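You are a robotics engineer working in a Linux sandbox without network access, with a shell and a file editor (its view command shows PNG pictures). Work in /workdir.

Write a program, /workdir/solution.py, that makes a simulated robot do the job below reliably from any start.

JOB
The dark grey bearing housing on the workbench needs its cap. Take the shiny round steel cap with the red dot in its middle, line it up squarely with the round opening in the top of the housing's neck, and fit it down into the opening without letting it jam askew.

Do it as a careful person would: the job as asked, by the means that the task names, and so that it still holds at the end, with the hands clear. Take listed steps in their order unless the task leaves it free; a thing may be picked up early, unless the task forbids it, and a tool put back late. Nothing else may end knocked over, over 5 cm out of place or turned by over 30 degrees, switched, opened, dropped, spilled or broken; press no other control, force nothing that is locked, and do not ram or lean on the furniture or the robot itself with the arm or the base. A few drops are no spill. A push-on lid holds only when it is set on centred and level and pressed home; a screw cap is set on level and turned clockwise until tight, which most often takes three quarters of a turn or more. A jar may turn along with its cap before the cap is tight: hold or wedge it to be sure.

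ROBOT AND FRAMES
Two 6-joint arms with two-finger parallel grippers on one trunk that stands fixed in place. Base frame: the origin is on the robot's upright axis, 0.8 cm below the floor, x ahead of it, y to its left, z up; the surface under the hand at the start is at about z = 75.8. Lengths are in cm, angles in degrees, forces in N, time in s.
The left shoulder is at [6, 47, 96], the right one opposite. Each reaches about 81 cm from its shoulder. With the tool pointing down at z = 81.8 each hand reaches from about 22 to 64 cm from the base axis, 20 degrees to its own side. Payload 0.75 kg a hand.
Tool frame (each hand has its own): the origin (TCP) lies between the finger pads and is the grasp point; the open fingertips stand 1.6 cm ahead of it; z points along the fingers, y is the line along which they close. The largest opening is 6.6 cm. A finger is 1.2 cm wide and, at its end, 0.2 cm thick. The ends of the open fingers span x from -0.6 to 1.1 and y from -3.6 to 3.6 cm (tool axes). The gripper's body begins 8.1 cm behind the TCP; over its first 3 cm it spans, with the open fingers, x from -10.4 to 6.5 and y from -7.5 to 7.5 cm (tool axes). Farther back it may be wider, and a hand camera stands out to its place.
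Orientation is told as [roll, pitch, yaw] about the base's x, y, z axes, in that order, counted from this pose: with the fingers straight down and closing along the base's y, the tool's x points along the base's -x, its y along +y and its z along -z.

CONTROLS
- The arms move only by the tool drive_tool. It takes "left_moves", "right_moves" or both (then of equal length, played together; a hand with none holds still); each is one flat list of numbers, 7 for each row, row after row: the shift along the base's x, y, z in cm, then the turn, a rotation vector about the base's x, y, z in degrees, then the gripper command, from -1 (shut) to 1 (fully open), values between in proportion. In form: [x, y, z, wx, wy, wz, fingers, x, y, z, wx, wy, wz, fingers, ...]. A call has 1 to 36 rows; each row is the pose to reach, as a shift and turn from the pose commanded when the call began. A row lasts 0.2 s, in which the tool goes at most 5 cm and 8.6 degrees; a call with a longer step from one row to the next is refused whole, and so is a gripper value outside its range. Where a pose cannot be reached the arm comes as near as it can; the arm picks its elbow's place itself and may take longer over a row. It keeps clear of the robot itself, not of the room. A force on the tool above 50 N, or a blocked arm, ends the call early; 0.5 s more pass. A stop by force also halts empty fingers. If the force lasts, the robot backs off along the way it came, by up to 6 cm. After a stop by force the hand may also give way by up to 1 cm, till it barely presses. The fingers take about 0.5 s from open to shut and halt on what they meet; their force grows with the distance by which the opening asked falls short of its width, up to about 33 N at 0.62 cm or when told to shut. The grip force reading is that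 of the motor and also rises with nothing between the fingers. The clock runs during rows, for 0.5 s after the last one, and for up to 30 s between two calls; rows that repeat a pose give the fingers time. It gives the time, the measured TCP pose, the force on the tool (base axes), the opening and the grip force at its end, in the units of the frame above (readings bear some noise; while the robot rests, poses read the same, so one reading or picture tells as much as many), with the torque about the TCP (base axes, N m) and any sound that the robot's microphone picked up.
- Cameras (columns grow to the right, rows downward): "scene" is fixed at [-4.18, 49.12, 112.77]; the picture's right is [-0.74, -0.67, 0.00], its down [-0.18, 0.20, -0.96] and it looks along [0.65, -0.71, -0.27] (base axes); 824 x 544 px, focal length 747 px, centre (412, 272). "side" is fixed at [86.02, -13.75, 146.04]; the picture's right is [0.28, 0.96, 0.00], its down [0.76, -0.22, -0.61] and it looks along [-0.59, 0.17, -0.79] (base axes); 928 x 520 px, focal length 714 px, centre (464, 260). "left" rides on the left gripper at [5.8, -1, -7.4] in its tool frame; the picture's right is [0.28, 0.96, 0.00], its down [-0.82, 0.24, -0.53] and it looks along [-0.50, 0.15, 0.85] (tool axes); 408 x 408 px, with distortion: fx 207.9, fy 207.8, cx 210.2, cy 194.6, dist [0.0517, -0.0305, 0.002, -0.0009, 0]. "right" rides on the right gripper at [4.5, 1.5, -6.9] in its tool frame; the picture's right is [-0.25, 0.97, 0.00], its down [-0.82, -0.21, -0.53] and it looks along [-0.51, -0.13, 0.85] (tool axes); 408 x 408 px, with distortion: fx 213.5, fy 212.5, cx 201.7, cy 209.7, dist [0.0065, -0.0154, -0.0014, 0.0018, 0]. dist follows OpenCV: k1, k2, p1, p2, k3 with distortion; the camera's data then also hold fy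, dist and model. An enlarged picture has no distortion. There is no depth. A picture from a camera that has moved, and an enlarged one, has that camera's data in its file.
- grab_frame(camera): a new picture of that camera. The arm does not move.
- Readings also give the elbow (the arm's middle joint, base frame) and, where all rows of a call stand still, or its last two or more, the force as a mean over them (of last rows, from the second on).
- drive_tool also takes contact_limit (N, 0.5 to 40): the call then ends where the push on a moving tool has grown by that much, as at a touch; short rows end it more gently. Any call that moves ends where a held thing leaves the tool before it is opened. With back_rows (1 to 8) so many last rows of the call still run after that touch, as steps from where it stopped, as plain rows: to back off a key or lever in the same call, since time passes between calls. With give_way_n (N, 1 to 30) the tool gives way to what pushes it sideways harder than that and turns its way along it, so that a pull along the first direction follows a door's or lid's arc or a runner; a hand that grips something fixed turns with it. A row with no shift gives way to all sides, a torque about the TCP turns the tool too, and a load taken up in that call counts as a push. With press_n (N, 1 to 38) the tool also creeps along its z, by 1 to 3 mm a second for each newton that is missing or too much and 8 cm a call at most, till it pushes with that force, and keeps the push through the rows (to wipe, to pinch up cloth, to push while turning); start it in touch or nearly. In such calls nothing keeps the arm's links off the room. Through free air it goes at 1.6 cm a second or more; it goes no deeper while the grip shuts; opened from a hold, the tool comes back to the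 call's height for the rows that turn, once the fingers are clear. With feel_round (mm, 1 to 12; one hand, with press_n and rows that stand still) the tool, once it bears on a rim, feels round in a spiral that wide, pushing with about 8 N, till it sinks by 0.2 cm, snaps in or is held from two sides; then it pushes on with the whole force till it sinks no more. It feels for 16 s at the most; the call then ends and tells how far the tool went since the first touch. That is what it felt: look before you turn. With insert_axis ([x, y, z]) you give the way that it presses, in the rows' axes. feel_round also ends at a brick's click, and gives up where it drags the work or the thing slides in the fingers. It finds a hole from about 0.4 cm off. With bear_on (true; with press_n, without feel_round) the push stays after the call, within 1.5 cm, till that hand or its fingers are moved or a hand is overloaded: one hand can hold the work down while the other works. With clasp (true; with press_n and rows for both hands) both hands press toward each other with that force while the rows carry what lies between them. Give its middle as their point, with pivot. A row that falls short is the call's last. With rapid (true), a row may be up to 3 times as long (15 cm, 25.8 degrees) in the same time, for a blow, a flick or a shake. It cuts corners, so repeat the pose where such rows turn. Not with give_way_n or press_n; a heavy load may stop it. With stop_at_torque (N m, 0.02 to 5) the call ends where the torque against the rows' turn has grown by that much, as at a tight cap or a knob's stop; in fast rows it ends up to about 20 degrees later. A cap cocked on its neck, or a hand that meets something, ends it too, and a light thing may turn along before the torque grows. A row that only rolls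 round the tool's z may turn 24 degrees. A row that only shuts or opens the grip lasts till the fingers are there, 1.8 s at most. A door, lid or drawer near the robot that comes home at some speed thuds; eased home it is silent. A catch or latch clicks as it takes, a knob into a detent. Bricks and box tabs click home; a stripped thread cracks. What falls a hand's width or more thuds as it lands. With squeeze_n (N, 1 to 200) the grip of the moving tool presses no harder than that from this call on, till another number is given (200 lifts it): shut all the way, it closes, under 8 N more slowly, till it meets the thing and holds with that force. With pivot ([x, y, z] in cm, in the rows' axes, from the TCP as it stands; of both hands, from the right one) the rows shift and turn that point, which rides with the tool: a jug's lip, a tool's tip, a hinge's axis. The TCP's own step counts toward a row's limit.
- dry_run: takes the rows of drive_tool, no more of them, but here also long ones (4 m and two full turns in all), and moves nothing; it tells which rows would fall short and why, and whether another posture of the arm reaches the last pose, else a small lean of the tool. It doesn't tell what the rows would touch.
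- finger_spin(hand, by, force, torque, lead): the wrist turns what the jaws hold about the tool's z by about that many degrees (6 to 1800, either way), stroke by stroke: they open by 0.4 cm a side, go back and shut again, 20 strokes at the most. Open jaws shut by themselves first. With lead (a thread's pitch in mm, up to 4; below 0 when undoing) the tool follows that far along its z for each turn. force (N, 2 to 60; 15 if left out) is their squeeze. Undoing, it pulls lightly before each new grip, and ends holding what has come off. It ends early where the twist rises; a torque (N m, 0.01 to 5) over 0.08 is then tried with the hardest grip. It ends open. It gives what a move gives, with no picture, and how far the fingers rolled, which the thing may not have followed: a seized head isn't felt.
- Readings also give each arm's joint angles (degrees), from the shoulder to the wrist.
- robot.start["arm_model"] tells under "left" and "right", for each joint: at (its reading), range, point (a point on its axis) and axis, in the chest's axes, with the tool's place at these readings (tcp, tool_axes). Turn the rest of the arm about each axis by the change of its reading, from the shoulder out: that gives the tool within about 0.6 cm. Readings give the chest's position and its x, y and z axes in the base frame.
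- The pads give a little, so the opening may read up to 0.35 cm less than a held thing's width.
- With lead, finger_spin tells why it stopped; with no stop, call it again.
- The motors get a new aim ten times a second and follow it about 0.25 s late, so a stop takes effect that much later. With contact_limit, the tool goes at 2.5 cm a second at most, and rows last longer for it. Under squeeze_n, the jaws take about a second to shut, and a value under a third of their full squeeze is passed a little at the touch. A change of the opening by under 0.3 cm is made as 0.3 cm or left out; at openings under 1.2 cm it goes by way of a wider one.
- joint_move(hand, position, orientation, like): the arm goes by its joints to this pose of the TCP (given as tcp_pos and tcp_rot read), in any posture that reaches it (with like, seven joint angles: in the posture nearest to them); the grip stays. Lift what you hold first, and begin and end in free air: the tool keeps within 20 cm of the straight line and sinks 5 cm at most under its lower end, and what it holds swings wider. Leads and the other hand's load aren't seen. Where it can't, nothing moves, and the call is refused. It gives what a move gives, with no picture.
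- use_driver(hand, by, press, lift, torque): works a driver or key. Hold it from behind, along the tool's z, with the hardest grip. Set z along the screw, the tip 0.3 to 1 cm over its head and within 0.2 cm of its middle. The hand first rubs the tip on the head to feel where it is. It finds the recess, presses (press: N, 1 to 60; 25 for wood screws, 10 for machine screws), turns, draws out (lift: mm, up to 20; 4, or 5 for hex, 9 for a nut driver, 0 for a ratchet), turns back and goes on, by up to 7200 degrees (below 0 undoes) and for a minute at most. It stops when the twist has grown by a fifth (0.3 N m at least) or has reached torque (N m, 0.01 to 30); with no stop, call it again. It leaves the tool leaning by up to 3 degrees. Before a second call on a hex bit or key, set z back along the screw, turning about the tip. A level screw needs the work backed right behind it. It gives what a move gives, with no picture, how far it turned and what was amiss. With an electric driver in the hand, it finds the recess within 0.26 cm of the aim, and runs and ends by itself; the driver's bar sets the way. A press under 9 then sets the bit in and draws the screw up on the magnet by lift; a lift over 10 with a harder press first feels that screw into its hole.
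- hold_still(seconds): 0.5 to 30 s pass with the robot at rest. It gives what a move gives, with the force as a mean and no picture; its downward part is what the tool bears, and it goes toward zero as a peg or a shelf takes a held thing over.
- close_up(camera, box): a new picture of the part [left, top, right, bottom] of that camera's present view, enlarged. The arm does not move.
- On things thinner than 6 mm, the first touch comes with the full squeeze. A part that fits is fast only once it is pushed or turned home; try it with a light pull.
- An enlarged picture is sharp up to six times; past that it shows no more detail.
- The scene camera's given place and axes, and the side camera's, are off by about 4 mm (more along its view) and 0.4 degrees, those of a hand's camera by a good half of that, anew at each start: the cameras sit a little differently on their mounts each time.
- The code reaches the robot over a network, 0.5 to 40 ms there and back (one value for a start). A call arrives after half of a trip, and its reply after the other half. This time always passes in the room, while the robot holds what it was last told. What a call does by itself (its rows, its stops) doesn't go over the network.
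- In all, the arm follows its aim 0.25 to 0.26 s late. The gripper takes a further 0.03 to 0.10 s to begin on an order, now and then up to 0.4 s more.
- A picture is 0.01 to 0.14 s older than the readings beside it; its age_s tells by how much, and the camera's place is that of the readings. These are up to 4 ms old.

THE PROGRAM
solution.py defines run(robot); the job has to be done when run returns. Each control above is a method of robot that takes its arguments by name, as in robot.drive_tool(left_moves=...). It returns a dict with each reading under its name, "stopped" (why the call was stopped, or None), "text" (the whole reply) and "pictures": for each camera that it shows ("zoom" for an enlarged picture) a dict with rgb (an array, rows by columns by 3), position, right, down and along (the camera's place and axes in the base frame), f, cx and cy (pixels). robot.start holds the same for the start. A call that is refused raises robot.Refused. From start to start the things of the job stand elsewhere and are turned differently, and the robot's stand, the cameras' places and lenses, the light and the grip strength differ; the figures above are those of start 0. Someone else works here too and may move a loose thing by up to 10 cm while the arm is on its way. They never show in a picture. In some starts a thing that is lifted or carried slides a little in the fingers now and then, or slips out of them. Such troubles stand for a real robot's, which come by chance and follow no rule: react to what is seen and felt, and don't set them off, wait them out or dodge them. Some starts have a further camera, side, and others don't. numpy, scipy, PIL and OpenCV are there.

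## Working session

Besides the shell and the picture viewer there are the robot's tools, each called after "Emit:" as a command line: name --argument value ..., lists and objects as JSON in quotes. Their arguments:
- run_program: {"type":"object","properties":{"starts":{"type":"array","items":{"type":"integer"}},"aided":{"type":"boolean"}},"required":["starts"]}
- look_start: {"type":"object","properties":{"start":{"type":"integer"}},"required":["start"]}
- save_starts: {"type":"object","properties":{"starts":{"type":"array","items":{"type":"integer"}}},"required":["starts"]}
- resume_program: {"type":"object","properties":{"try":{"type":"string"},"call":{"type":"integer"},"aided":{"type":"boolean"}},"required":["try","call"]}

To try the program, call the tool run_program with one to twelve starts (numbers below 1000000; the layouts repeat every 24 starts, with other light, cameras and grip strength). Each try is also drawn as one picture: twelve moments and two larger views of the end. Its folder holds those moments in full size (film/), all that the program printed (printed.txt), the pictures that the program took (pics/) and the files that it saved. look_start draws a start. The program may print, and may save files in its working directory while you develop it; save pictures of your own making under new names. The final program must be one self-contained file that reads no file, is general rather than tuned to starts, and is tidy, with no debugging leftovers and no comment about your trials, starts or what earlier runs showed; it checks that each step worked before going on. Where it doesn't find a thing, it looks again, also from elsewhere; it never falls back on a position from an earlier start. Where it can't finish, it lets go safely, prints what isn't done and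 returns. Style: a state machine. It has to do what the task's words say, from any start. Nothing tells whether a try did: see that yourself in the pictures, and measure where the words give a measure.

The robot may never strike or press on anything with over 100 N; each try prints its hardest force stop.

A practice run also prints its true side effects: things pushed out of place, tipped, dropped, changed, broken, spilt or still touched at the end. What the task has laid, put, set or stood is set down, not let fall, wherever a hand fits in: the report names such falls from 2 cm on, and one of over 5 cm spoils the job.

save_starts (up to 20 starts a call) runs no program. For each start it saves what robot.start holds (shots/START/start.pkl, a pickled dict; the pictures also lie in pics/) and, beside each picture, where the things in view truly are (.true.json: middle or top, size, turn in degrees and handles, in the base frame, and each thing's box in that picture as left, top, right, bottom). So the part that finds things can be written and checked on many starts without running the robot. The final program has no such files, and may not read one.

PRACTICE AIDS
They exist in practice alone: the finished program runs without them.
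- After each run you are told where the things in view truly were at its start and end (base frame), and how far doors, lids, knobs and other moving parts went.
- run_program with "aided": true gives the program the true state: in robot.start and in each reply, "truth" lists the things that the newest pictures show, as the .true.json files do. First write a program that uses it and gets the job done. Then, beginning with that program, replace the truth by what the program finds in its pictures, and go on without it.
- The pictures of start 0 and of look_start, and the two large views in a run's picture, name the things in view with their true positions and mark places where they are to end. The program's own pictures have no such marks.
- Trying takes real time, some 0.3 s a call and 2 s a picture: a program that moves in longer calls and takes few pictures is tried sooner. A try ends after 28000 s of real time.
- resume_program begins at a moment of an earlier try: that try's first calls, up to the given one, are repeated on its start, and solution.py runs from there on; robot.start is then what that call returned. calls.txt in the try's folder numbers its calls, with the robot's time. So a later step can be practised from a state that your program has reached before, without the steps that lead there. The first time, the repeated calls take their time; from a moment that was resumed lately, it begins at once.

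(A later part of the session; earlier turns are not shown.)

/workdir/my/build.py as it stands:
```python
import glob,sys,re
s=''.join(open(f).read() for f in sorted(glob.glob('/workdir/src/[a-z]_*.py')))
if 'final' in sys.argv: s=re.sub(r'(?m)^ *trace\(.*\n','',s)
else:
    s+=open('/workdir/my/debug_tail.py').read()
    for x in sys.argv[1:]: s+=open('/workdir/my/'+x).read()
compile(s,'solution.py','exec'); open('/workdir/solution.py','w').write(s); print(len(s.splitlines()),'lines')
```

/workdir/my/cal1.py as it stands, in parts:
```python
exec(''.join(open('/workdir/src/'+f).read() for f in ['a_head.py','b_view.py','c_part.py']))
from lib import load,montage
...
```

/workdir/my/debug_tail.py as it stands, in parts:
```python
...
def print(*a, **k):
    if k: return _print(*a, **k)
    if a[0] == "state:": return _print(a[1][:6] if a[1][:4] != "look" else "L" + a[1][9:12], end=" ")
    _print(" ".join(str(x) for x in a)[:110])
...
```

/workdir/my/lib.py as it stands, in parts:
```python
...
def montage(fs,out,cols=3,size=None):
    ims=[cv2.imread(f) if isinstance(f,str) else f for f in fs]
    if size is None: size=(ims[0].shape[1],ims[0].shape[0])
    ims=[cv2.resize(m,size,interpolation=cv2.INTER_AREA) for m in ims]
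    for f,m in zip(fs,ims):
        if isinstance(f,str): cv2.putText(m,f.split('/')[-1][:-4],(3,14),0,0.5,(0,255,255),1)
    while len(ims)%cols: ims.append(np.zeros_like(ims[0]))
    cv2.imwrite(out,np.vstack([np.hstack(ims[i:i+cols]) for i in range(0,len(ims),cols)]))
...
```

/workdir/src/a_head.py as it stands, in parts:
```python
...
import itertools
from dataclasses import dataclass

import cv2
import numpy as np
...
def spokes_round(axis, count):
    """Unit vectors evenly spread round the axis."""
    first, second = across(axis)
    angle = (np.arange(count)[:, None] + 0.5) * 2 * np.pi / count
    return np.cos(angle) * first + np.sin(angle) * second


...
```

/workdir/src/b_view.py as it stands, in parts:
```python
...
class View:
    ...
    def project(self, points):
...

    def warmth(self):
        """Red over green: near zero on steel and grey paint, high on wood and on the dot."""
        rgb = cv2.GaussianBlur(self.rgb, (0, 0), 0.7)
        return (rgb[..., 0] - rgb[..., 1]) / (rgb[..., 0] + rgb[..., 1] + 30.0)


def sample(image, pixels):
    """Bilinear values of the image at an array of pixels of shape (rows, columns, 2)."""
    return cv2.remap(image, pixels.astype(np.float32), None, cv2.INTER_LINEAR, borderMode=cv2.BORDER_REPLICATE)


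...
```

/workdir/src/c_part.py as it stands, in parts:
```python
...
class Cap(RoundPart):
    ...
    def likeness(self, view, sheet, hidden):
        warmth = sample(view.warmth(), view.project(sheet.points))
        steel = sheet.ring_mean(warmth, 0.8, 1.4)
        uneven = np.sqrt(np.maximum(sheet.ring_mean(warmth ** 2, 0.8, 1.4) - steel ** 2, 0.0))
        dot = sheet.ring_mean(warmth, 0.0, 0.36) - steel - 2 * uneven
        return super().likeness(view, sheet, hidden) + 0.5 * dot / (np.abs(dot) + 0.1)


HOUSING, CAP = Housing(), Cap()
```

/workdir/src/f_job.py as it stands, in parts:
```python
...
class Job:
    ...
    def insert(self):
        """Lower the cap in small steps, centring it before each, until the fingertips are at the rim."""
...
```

Emit:
run_program --starts '[16,26,4,14,10,5,13,19]' --aided true

```text
start 16: the program ran to its end; ended at 99 s after 114 calls; force stops 0; side effects: none; picture: runs/017_start16/film.png
truly, at the start (base frame, cm): steel cap middle [34.7, -15.4, 76.2], turned 89.0 degrees; bearing housing bore top [33.0, 5.2, 77.2], turned 89.0 degrees; bearing housing middle [33.0, 5.2, 79.2], turned 89.0 degrees; long screwdriver middle [41.0, -41.2, 76.6], turned 111.0 degrees; combination pliers middle [45.8, 1.7, 76.4], turned 74.0 degrees; combination pliers handle middle [47.6, 1.3, 76.4], turned to 0.0 degrees (shut 0.0, open 32.0); copper scrap tray middle [62.8, -15.8, 78.4], turned 93.0 degrees; tied copper hank middle [67.0, -23.9, 77.0], turned 168.0 degrees; tied copper hank middle [57.6, -8.7, 77.0], turned 103.0 degrees; long steel drift middle [75.2, -24.1, 81.7], turned 93.0 degrees; bent washer's raised half middle [48.2, 26.0, 75.9], turned to 0.0 degrees (shut 0.0, open 30.0);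 tied copper hank middle [57.8, 11.8, 76.7], turned 89.0 degrees; bent washer middle [49.0, 27.1, 75.9], turned 57.0 degrees; scrap scale middle [68.4, -51.1, 76.5], turned -54.0 degrees; steel hammer middle [39.2, 29.1, 77.0], turned 104.0 degrees
truly, at the end (base frame, cm): steel cap middle [33.0, 5.3, 78.9], turned -93.0 degrees; bearing housing bore top [33.0, 5.2, 77.2], turned 89.0 degrees; steel hammer middle [39.2, 29.1, 77.0], turned 104.0 degrees; bent washer's raised half middle [48.2, 26.0, 75.9], turned to 0.0 degrees (shut 0.0, open 30.0); bent washer middle [49.0, 27.1, 75.9], turned 57.0 degrees; bearing housing middle [33.0, 5.2, 79.2], turned 89.0 degrees; long screwdriver middle [41.0, -41.2, 76.6], turned 111.0 degrees; combination pliers middle [45.8, 1.7, 76.4], turned 74.0 degrees; tied copper hank middle [57.8, 11.8, 76.7], turned 89.0 degrees; combination pliers handle middle [47.6, 1.3, 76.4], turned to 0.0 degrees (shut 0.0, open 32.0); tied copper hank middle [57.6, -8.7, 77.0], turned 103.0 degrees; copper scrap tray middle [62.8, -15.8, 78.4], turned 93.0 degrees; tied copper hank middle [67.0, -23.9, 77.0], turned 168.0 degrees
truly, parts that move: combination pliers handle turns from 0 (shut) to 32 (open) degrees: 0 at the start, 0 to 0 on the way, 0 at the end; bent washer's raised half turns from 0 (shut) to 30 (open) degrees: 0 at the start, 0 to 0 on the way, 0 at the end
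survey plan approa grasp carry line_u DROP at 0.25
recove Lcap survey inspec search NOT DONE: the cap was not found.

start 26: the program ran to its end; ended at 134 s after 152 calls; force stops 0; side effects: none; picture: runs/017_start26/film.png
truly, at the start (base frame, cm): steel cap middle [48.2, -8.8, 75.4], turned 88.0 degrees; bearing housing middle [47.8, 9.4, 78.4], turned 86.0 degrees; combination pliers middle [59.5, 2.8, 75.5], turned 92.0 degrees; combination pliers handle middle [61.3, 3.0, 75.5], turned to 0.0 degrees (shut 0.0, open 32.0); tied copper hank middle [67.0, 16.1, 75.9], turned -86.0 degrees; steel hammer middle [54.0, 33.6, 76.2], turned 51.0 degrees; bent washer's raised half middle [66.3, 26.6, 75.0], turned to 0.0 degrees (shut 0.0, open 30.0); bent washer middle [67.2, 27.5, 75.0], turned 44.0 degrees; long screwdriver middle [58.9, -33.4, 75.8], turned 91.0 degrees; tied copper hank middle [71.0, -5.7, 76.3], turned 98.0 degrees
truly, at the end (base frame, cm): bearing housing middle [47.8, 9.4, 78.4], turned 86.0 degrees; steel hammer middle [54.0, 33.6, 76.2], turned 51.0 degrees; long screwdriver middle [58.9, -33.4, 75.8], turned 91.0 degrees
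truly, parts that move: combination pliers handle turns from 0 (shut) to 32 (open) degrees: 0 at the start, 0 to 0 on the way, 0 at the end; bent washer's raised half turns from 0 (shut) to 30 (open) degrees: 0 at the start, 0 to 0 on the way, 0 at the end
survey plan choose approa grasp set_do plan approa grasp carry line_u DROP at 0.25
recove Lcap survey inspec search NOT DONE: the cap was not found.

start 4: the program ran to its end; ended at 111 s after 160 calls; force stops 0; side effects: none; picture: runs/017_start4/film.png
truly, at the start (base frame, cm): steel cap middle [40.9, -1.8, 76.0], turned 82.0 degrees; bearing housing bore top [40.2, 16.8, 76.9], turned 84.0 degrees; bearing housing middle [40.2, 16.8, 79.0], turned 84.0 degrees; bent washer middle [51.6, 32.1, 75.6], turned 128.0 degrees; bent washer's raised half middle [52.5, 31.0, 75.6], turned to 0.0 degrees (shut 0.0, open 30.0); combination pliers middle [53.3, 10.4, 76.1], turned 91.0 degrees; combination pliers handle middle [55.1, 10.5, 76.1], turned to 0.0 degrees (shut 0.0, open 32.0); tied copper hank middle [61.1, 24.9, 76.6], turned 98.0 degrees; steel hammer middle [57.1, 43.8, 76.8], turned 125.0 degrees
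truly, at the end (base frame, cm): steel cap middle [40.2, 16.9, 78.6], turned -164.0 degrees; bearing housing bore top [40.2, 16.8, 76.9], turned 84.0 degrees; bearing housing middle [40.2, 16.8, 79.0], turned 84.0 degrees; bent washer middle [51.6, 32.1, 75.6], turned 128.0 degrees; bent washer's raised half middle [52.5, 31.0, 75.6], turned to 0.0 degrees (shut 0.0, open 30.0); long screwdriver middle [48.0, -33.2, 76.4], turned 119.0 degrees; combination pliers middle [53.3, 10.4, 76.1], turned 91.0 degrees; steel hammer middle [57.1, 43.8, 76.8], turned 125.0 degrees; combination pliers handle middle [55.1, 10.5, 76.1], turned to 0.0 degrees (shut 0.0, open 32.0); tied copper hank middle [61.1, 24.9, 76.6], turned 98.0 degrees
truly, parts that move: bent washer's raised half turns from 0 (shut) to 30 (open) degrees: 0 at the start, 0 to 0 on the way, 0 at the end; combination pliers handle turns from 0 (shut) to 32 (open) degrees: 0 at the start, 0 to 0 on the way, 0 at the end; scrap scale tare button slides from 0 (shut) to 2 (open) mm: -0 at the start, -0 to -0 on the way, -0 at the end
survey plan approa grasp carry line_u DROP at 0.45
recove Lcap survey inspec plan approa Lcap survey inspec plan approa Lcap survey inspec search NOT DONE: the cap was not found.

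start 14: the program ran to its end; ended at 100 s after 111 calls; force stops 0; side effects: none; picture: runs/017_start14/film.png
truly, at the start (base frame, cm): steel cap middle [46.1, -18.0, 76.0], turned 83.0 degrees; bearing housing bore top [46.8, 1.9, 76.9], turned 87.0 degrees; bearing housing middle [46.8, 1.9, 79.0], turned 87.0 degrees; combination pliers middle [58.4, -4.9, 76.1], turned 93.0 degrees; bent washer's raised half middle [58.5, 14.8, 75.6], turned to 0.0 degrees (shut 0.0, open 30.0); combination pliers handle middle [60.1, -4.7, 76.1], turned to 0.0 degrees (shut 0.0, open 32.0); bent washer middle [59.6, 15.6, 75.6], turned 37.0 degrees; long screwdriver middle [51.7, -46.5, 76.4], turned 65.0 degrees
truly, at the end (base frame, cm): steel hammer middle [51.2, 27.5, 76.9], turned 57.0 degrees; long screwdriver middle [51.7, -46.5, 76.4], turned 65.0 degrees; bearing housing middle [46.8, 1.9, 79.0], turned 87.0 degrees; bent washer's raised half middle [58.5, 14.8, 75.6], turned to 0.0 degrees (shut 0.0, open 30.0); bent washer middle [59.6, 15.6, 75.6], turned 37.0 degrees
truly, parts that move: bent washer's raised half turns from 0 (shut) to 30 (open) degrees: 0 at the start, 0 to 0 on the way, 0 at the end; combination pliers handle turns from 0 (shut) to 32 (open) degrees: 0 at the start, 0 to 0 on the way, 0 at the end
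survey plan approa grasp carry line_u DROP at 0.45
recove Lcap survey inspec search NOT DONE: the cap was not found.

start 10: the program ran to its end; ended at 99 s after 97 calls; force stops 0; side effects: none; picture: runs/017_start10/film.png
truly, at the start (base frame, cm): steel cap middle [44.4, 3.1, 76.0], turned 94.0 degrees; bearing housing bore top [41.2, 22.1, 77.0], turned 90.0 degrees; bearing housing middle [41.2, 22.1, 79.0], turned 90.0 degrees; combination pliers middle [54.0, 20.6, 76.1], turned 87.0 degrees; combination pliers handle middle [55.8, 20.6, 76.1], turned to 0.0 degrees (shut 0.0, open 32.0); bent washer middle [60.7, 41.0, 75.6], turned 146.0 degrees; steel hammer middle [55.0, 47.5, 76.9], turned 87.0 degrees; bent washer's raised half middle [61.8, 40.2, 75.6], turned to 0.0 degrees (shut 0.0, open 30.0); tied copper hank middle [67.1, 9.4, 76.8], turned 105.0 degrees; tied copper hank middle [67.0, 31.6, 76.4], turned 114.0 degrees; copper scrap tray middle [72.6, 3.2, 78.4], turned 95.0 degrees; long screwdriver middle [57.0, -28.1, 76.4], turned 116.0 degrees
truly, at the end (base frame, cm): steel cap middle [41.1, 22.0, 77.6], turned 120.0 degrees; bearing housing bore top [41.2, 22.1, 77.0], turned 90.0 degrees; bearing housing middle [41.2, 22.1, 79.0], turned 90.0 degrees; combination pliers middle [54.0, 20.6, 76.1], turned 87.0 degrees; combination pliers handle middle [55.8, 20.6, 76.1], turned to 0.0 degrees (shut 0.0, open 32.0); long screwdriver middle [57.0, -28.1, 76.4], turned 116.0 degrees; steel hammer middle [55.0, 47.5, 76.9], turned 87.0 degrees
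truly, parts that move: combination pliers handle turns from 0 (shut) to 32 (open) degrees: 0 at the start, 0 to 0 on the way, 0 at the end; bent washer's raised half turns from 0 (shut) to 30 (open) degrees: 0 at the start, 0 to 0 on the way, 0 at the end
survey plan approa grasp carry line_u DROP at 3.0
recove Lcap survey plan approa grasp carry line_u insert releas inspec Done: the cap lies level at the bottom of the bore.

start 5: the program ran to its end; ended at 148 s after 140 calls; force stops 0; side effects: none; picture: runs/017_start5/film.png
truly, at the start (base frame, cm): steel cap middle [38.1, -8.9, 76.1], turned 96.0 degrees; bearing housing bore top [33.9, 11.4, 77.1], turned 88.0 degrees; bearing housing middle [33.9, 11.4, 79.1], turned 88.0 degrees; bent washer's raised half middle [51.3, 28.8, 75.8], turned to 0.0 degrees (shut 0.0, open 30.0); combination pliers middle [45.2, 2.1, 76.3], turned 88.0 degrees; combination pliers handle middle [47.0, 2.1, 76.3], turned to 0.0 degrees (shut 0.0, open 32.0); bent washer middle [52.3, 29.8, 75.8], turned 48.0 degrees; steel hammer middle [36.9, 34.5, 77.0], turned 70.0 degrees; tied copper hank middle [61.2, 17.5, 76.6], turned 148.0 degrees; tied copper hank middle [58.8, -2.3, 76.9], turned 104.0 degrees
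truly, at the end (base frame, cm): steel cap middle [33.9, 11.4, 77.7], turned 98.0 degrees; bearing housing bore top [33.9, 11.4, 77.1], turned 88.0 degrees; steel hammer middle [36.9, 34.5, 77.0], turned 70.0 degrees; bearing housing middle [33.9, 11.4, 79.1], turned 88.0 degrees; long screwdriver middle [44.7, -33.6, 76.5], turned 109.0 degrees; scrap scale tare button middle [57.0, -42.5, 77.5], slid to -0.0 (shut 0.0, open 0.2); combination pliers middle [45.2, 2.1, 76.3], turned 88.0 degrees; combination pliers handle middle [47.0, 2.1, 76.3], turned to 0.0 degrees (shut 0.0, open 32.0); tied copper hank middle [61.2, 17.5, 76.6], turned 148.0 degrees
truly, parts that move: bent washer's raised half turns from 0 (shut) to 30 (open) degrees: 0 at the start, 0 to 0 on the way, 0 at the end; combination pliers handle turns from 0 (shut) to 32 (open) degrees: 0 at the start, 0 to 0 on the way, 0 at the end; scrap scale tare button slides from 0 (shut) to 2 (open) mm: -0 at the start, -0 to -0 on the way, -0 at the end
survey plan choose approa Lcap survey plan choose approa grasp set_do plan approa grasp carry line_u DROP at 3.0
recove Lcap survey plan approa grasp carry line_u insert releas inspec Done: the cap lies level at the bottom of the bore.

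start 13: the program ran to its end; ended at 129 s after 151 calls; force stops 0; side effects: none; picture: runs/017_start13/film.png
truly, at the start (base frame, cm): steel cap middle [44.5, -7.2, 75.3], turned 90.0 degrees; bearing housing bore top [44.7, 10.8, 76.2], turned 86.0 degrees; bearing housing middle [44.7, 10.8, 78.3], turned 86.0 degrees; combination pliers middle [56.5, 7.1, 75.4], turned 73.0 degrees; combination pliers handle middle [58.3, 6.7, 75.4], turned to 0.0 degrees (shut 0.0, open 32.0); bent washer middle [58.3, 26.1, 74.9], turned 125.0 degrees; bent washer's raised half middle [59.1, 25.0, 74.9], turned to 0.0 degrees (shut 0.0, open 30.0); tied copper hank middle [66.7, -4.7, 76.1], turned 94.0 degrees
truly, at the end (base frame, cm): steel cap middle [42.3, -1.1, 75.3], turned -169.0 degrees; bearing housing bore top [44.7, 10.8, 76.2], turned 86.0 degrees; bearing housing middle [44.7, 10.8, 78.3], turned 86.0 degrees; long screwdriver middle [49.1, -41.0, 75.7], turned 117.0 degrees; bent washer middle [58.3, 26.1, 74.9], turned 125.0 degrees; bent washer's raised half middle [59.1, 25.0, 74.9], turned to 0.0 degrees (shut 0.0, open 30.0); combination pliers middle [56.5, 7.1, 75.4], turned 73.0 degrees; steel hammer middle [57.4, 39.3, 76.2], turned 63.0 degrees; scrap scale tare button middle [61.9, -46.2, 76.6], slid to -0.0 (shut 0.0, open 0.2)
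truly, parts that move: combination pliers handle turns from 0 (shut) to 32 (open) degrees: 0 at the start, 0 to 0 on the way, 0 at the end; bent washer's raised half turns from 0 (shut) to 30 (open) degrees: 0 at the start, 0 to 0 on the way, 0 at the end; scrap scale tare button slides from 0 (shut) to 2 (open) mm: -0 at the start, -0 to -0 on the way, -0 at the end
survey plan choose approa grasp set_do plan approa grasp carry line_u DROP at 5.0
recove Lcap survey inspec search NOT DONE: the cap was not found.

start 19: the program ran to its end; ended at 182 s after 190 calls; force stops 0; side effects: none; picture: runs/017_start19/film.png
truly, at the start (base frame, cm): steel cap middle [52.4, -3.2, 76.2], turned 89.0 degrees; bearing housing middle [51.1, 16.8, 79.2], turned 93.0 degrees; combination pliers middle [63.2, 12.4, 76.3], turned 60.0 degrees; combination pliers handle middle [64.8, 11.6, 76.3], turned to 0.0 degrees (shut 0.0, open 32.0); bent washer's raised half middle [69.2, 28.0, 75.9], turned to 0.0 degrees (shut 0.0, open 30.0); bent washer middle [69.2, 29.3, 75.9], turned 91.0 degrees; steel hammer middle [61.1, 37.5, 77.2], turned 84.0 degrees
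truly, at the end (base frame, cm): steel cap middle [51.1, 16.8, 77.8], turned 141.0 degrees; bearing housing bore top [51.1, 16.9, 77.2], turned 92.0 degrees; bearing housing middle [51.1, 16.9, 79.2], turned 92.0 degrees; steel hammer middle [61.1, 37.5, 77.2], turned 84.0 degrees; combination pliers middle [63.2, 12.4, 76.3], turned 60.0 degrees; long screwdriver middle [60.2, -36.5, 76.6], turned 119.0 degrees
truly, parts that move: combination pliers handle turns from 0 (shut) to 32 (open) degrees: 0 at the start, 0 to 0 on the way, 0 at the end; bent washer's raised half turns from 0 (shut) to 30 (open) degrees: 0 at the start, 0 to 0 on the way, 0 at the end; scrap scale tare button slides from 0 (shut) to 2 (open) mm: -0 at the start, -0 to -0 on the way, -0 at the end
survey plan choose approa grasp set_do plan approa grasp carry line_u DROP at 7.0
recove Lcap survey plan approa grasp carry line_u insert releas inspec Done: the cap lies level at the bottom of the bore.
```

```bash
cd /workdir; for s in 16 26 4 14; do grep BORE runs/017_start$s/log.txt | head -1; done; for s in 10 5 19 13; do echo $s; awk '/STATE recover/{f=1} f' runs/017_start$s/log.txt | grep -E "measure.* cap|grasp l" | head -4 | cut -c1-100; done; awk '/STATE recover/{f=1} f' runs/017_start4/log.txt | grep -E "measure l.* cap|grasp l|BORE|STATE" | sed -n 4,16p | cut -c1-100; cat runs/017*/log.txt | grep -E "measure.* cap" | grep -o "s0\.[0-5]" | sort | uniq -c
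```

```text
53.2 BORE P([33.27  5.76 84.31] [ 0.081 -0.009  0.997] s0.43) #27
91.4 BORE P([48.07  8.46 83.39] [0.196 0.008 0.98 ] s0.47) #38
46.3 BORE P([40.45 17.37 83.83] [0.061 0.062 0.996] s0.53) #27
52.6 BORE P([46.47  1.44 83.6 ] [-0.179  0.186  0.966] s0.42) #27
10
46.2 measure side cap P([24.6  16.55 76.51] [-0.004  0.002  1.   ] s0.81) #18
50.4 measure left cap P([24.66 16.98 76.58] [-0.     0.009  1.   ] s0.84) #20
50.4 grasp left (9 0) [ 0.28 -0.28  1.51] 0.88 
54.0 measure left cap P([24.63 17.05 76.49] [-0.002 -0.006  1.   ] s0.89) #22
5
100.1 measure side cap P([34.66 -3.51 76.67] [-0.002  0.001  1.   ] s0.89) #34
103.9 measure left cap P([35.04 -2.59 77.01] [-0.006  0.008  1.   ] s0.82) #36
103.9 grasp left (9 0) [0.54 0.01 1.36] 0.93 
107.3 measure left cap P([34.96 -2.5  76.96] [ 0.003 -0.004  1.   ] s0.88) #38
19
82.0 measure side cap P([56.44 11.71 78.75] [-0.002  0.     1.   ] s0.88) #25
84.8 measure left cap P([56.11 11.69 78.73] [0.009 0.007 1.   ] s0.75) #27
84.8 grasp left (9 -15) [0.32 0.   1.36] 0.96 
88.1 measure left cap P([56.21 11.79 78.65] [-0.008  0.005  1.   ] s0.68) #29
13
79.4 measure side cap P([42.48 -1.46 76.09] [-0.001  0.001  1.   ] s0.42) #25
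79.4 measure side cap P([46.91  5.89 85.55] [-0.043  0.109  0.993] s0.35) #26
79.4 measure side cap P([66.9  -7.49 81.32] [0.122 0.001 0.993] s0.16) #27
79.4 measure scene cap P([27.74 14.78 76.33] [ 0.095 -0.154  0.983] s0.23) #28
36.9 measure left cap P([65.63 -9.82 78.7 ] [0.02  0.015 1.   ] s0.32) #20
36.9 measure left cap P([41.8  15.54 77.16] [-0.149 -0.004  0.989] s0.31) #21
36.9 measure left cap P([64.22 -9.85 77.21] [-0.01   0.029  1.   ] s0.34) #22
36.9 STATE inspect 
46.3 BORE P([40.45 17.37 83.83] [0.061 0.062 0.996] s0.53) #27
46.3 STATE plan 
46.3 STATE approach 
49.4 measure left cap P([39.98 17.62 83.49] [0.027 0.059 0.998] s0.38) #29
49.4 STATE look_for_cap 
49.4 STATE survey 
49.4 measure left cap P([ 65.55 -10.04  78.96] [ 0.015 -0.084  0.996] s0.29) #37
49.4 measure left cap P([49.23 28.78 79.8 ] [0.097 0.093 0.991] s0.28) #38
49.4 measure left cap P([40.57 16.39 78.19] [-0.194  0.015  0.981] s0.31) #39
      1 s0.0
     75 s0.1
    119 s0.2
     51 s0.3
     21 s0.4
      2 s0.5
```

```bash
cd /workdir; python3 -c "
import sys; sys.path.insert(0,'my')
from lib import *
montage(['runs/017_start%d/d%03d.jpg'%i for i in ((16,27),(26,38),(4,27),(14,27),(13,25),(19,27))],'my/a.jpg',3,(400,400))"; for s in 16 26 4 14 13; do grep -E "measure.* cap.*s0\.[45]" runs/017_start$s/log.txt | cut -c1-80| sed "s/^/$s /"; done
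```

```text
16 38.1 measure side cap P([34.61  3.85 83.93] [-0.065  0.047  0.997] s0.40) #16
16 53.2 measure side cap P([36.02  2.76 85.67] [-0.125  0.084  0.989] s0.42) #29
16 53.2 measure scene cap P([78.43 10.14 78.  ] [0.143 0.01  0.99 ] s0.43) #33
16 65.5 measure side cap P([34.67  3.8  84.  ] [-0.067  0.046  0.997] s0.40) #41
16 65.5 measure scene cap P([ 56.44 -11.01  79.66] [ 0.135 -0.004  0.991] s0.41) #4
26 79.0 measure side cap P([51.08  2.15 87.9 ] [-0.095  0.175  0.98 ] s0.40) #25
26 102.5 measure side cap P([48.17  7.74 82.82] [-0.052  0.084  0.995] s0.41) #51
26 108.4 measure left cap P([46.49  9.47 81.95] [0.131 0.037 0.991] s0.46) #59
26 122.7 measure right cap P([45.55 10.26 81.36] [0.126 0.087 0.988] s0.45) #66
26 122.7 measure right cap P([45.89 10.6  81.06] [0.114 0.097 0.989] s0.42) #68
4 49.4 measure scene cap P([38.43 16.51 81.35] [-0.172 -0.004  0.985] s0.45) #35
4 61.8 measure left cap P([39.31 18.01 85.34] [-0.045 -0.201  0.979] s0.43) #46
4 61.8 measure scene cap P([38.47 16.51 81.37] [-0.173 -0.006  0.985] s0.45) #51
14 67.0 measure side cap P([44.6   9.78 88.84] [ 0.038 -0.146  0.989] s0.40) #40
13 79.4 measure side cap P([42.48 -1.46 76.09] [-0.001  0.001  1.   ] s0.42) #25
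13 79.4 measure scene cap P([42.21 -1.26 76.21] [ 0.003 -0.005  1.   ] s0.46) #29
13 87.6 measure side cap P([42.48 -1.45 76.08] [-0.001  0.002  1.   ] s0.42) #39
13 87.6 measure scene cap P([42.2  -1.26 76.21] [ 0.003 -0.004  1.   ] s0.45) #43
13 97.7 measure side cap P([42.48 -1.45 76.08] [-0.001  0.001  1.   ] s0.42) #51
13 97.7 measure scene cap P([42.21 -1.26 76.21] [ 0.003 -0.004  1.   ] s0.46) #55
13 111.1 measure left cap P([41.59 -1.7  76.02] [-0.001  0.005  1.   ] s0.41) #63
```

View /workdir/my/a.jpg

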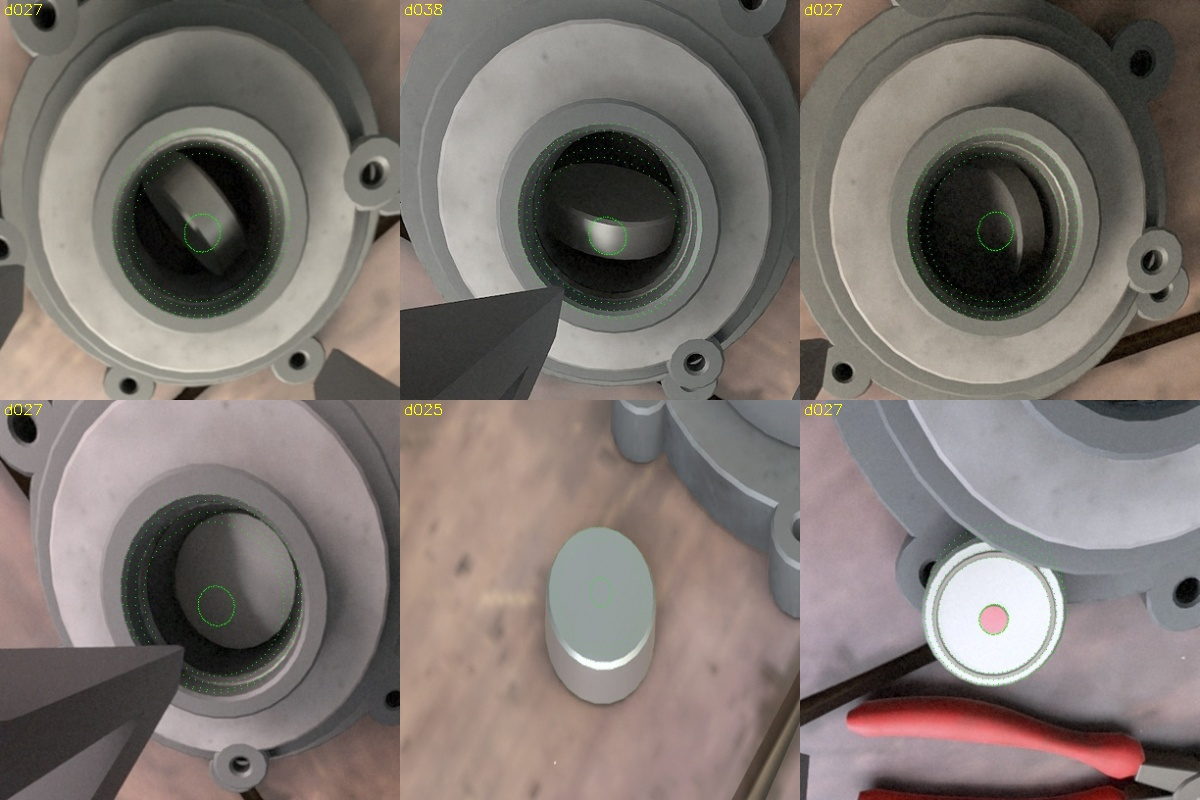

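```bash
cd /workdir; cat > my/ed.py <<'E'
class Ed:
    def __init__(s,p): s.p='/workdir/src/'+p; s.s=open(s.p).read()
    def rep(s,a,b):
        assert s.s.count(a)==1,(s.s.count(a),a); s.s=s.s.replace(a,b); s.save(); return s
    def cut(s,a,b,new):
        i=s.s.index(a); j=s.s.index(b,i); s.s=s.s[:i]+new+s.s[j:]; s.save(); return s
    def save(s): open(s.p,'w').write(s.s)
E
cd my; python3 - <<'E'
from ed import Ed
e=Ed('b_view.py'); e.rep("    def warmth(self):","    @cached_property\n    def warmth(self):")
e=Ed('a_head.py'); e.rep("from dataclasses import dataclass\n","from dataclasses import dataclass\nfrom functools import cached_property\n")
e=Ed('f_job.py'); e.s=e.s.replace("view.warmth()","view.warmth"); e.save()
e=Ed('c_part.py'); e.rep("view.warmth()","view.warmth")
e.rep('''(np.abs(dot) + 0.1)
''','''(np.abs(dot) + 0.1)

    def fit(self, view, guess, hidden, first_reach):
        """A fit counts for less if there is no red in its middle."""
        pose = super().fit(view, guess, hidden, first_reach)
        rings = pose.top + np.array([0.2, 1.0])[:, None, None] * spokes_round(pose.axis, 16)
        dot, steel = np.median(sample(view.warmth, view.project(rings)), axis=1)
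        pose.support *= np.interp(dot - steel, [0.01, 0.05], [0.65, 1.0])
        return pose
''')
E
cd ..; python3 my/build.py; cat > my/st.py <<'E'
import sys,glob,re
for f in sorted(glob.glob('/workdir/runs/%s*/log.txt'%sys.argv[1])):
    L=[l.split() for l in open(f) if l.strip()]; out=[]; t0=0; st=''; mv=''; tins=0; last=0
    for w in L:
        if len(w)<2: continue
        if w[1]=='STATE':
            if st=='insert': tins+=float(w[0])-last
            st=w[2]; last=float(w[0])
        if w[1]=='DEPTH': t0=float(w[0]); nm=0; out.append('d'+w[2])
        if w[1]=='move' and t0: nm+=1
        if w[1]=='INTERRUPTED': out.append('<%s %.0fs mv%d %s>'%(st,float(w[0])-t0,nm+1,' '.join(w[4:6]+w[9:11])))
        if w[1]=='INS': ins=' '.join(w[2:])
        if w[1]=='SET': out.append('set'+w[-1])
        if w[1]=='STATE' and w[2]=='release': out.append('['+ins+']')
        if w[1]=='RESULT': out.append(w[2])
    print(f.split('/')[-2][9:],'ins%.0fs'%tins,*out)
E
```

```text
1244 lines
```

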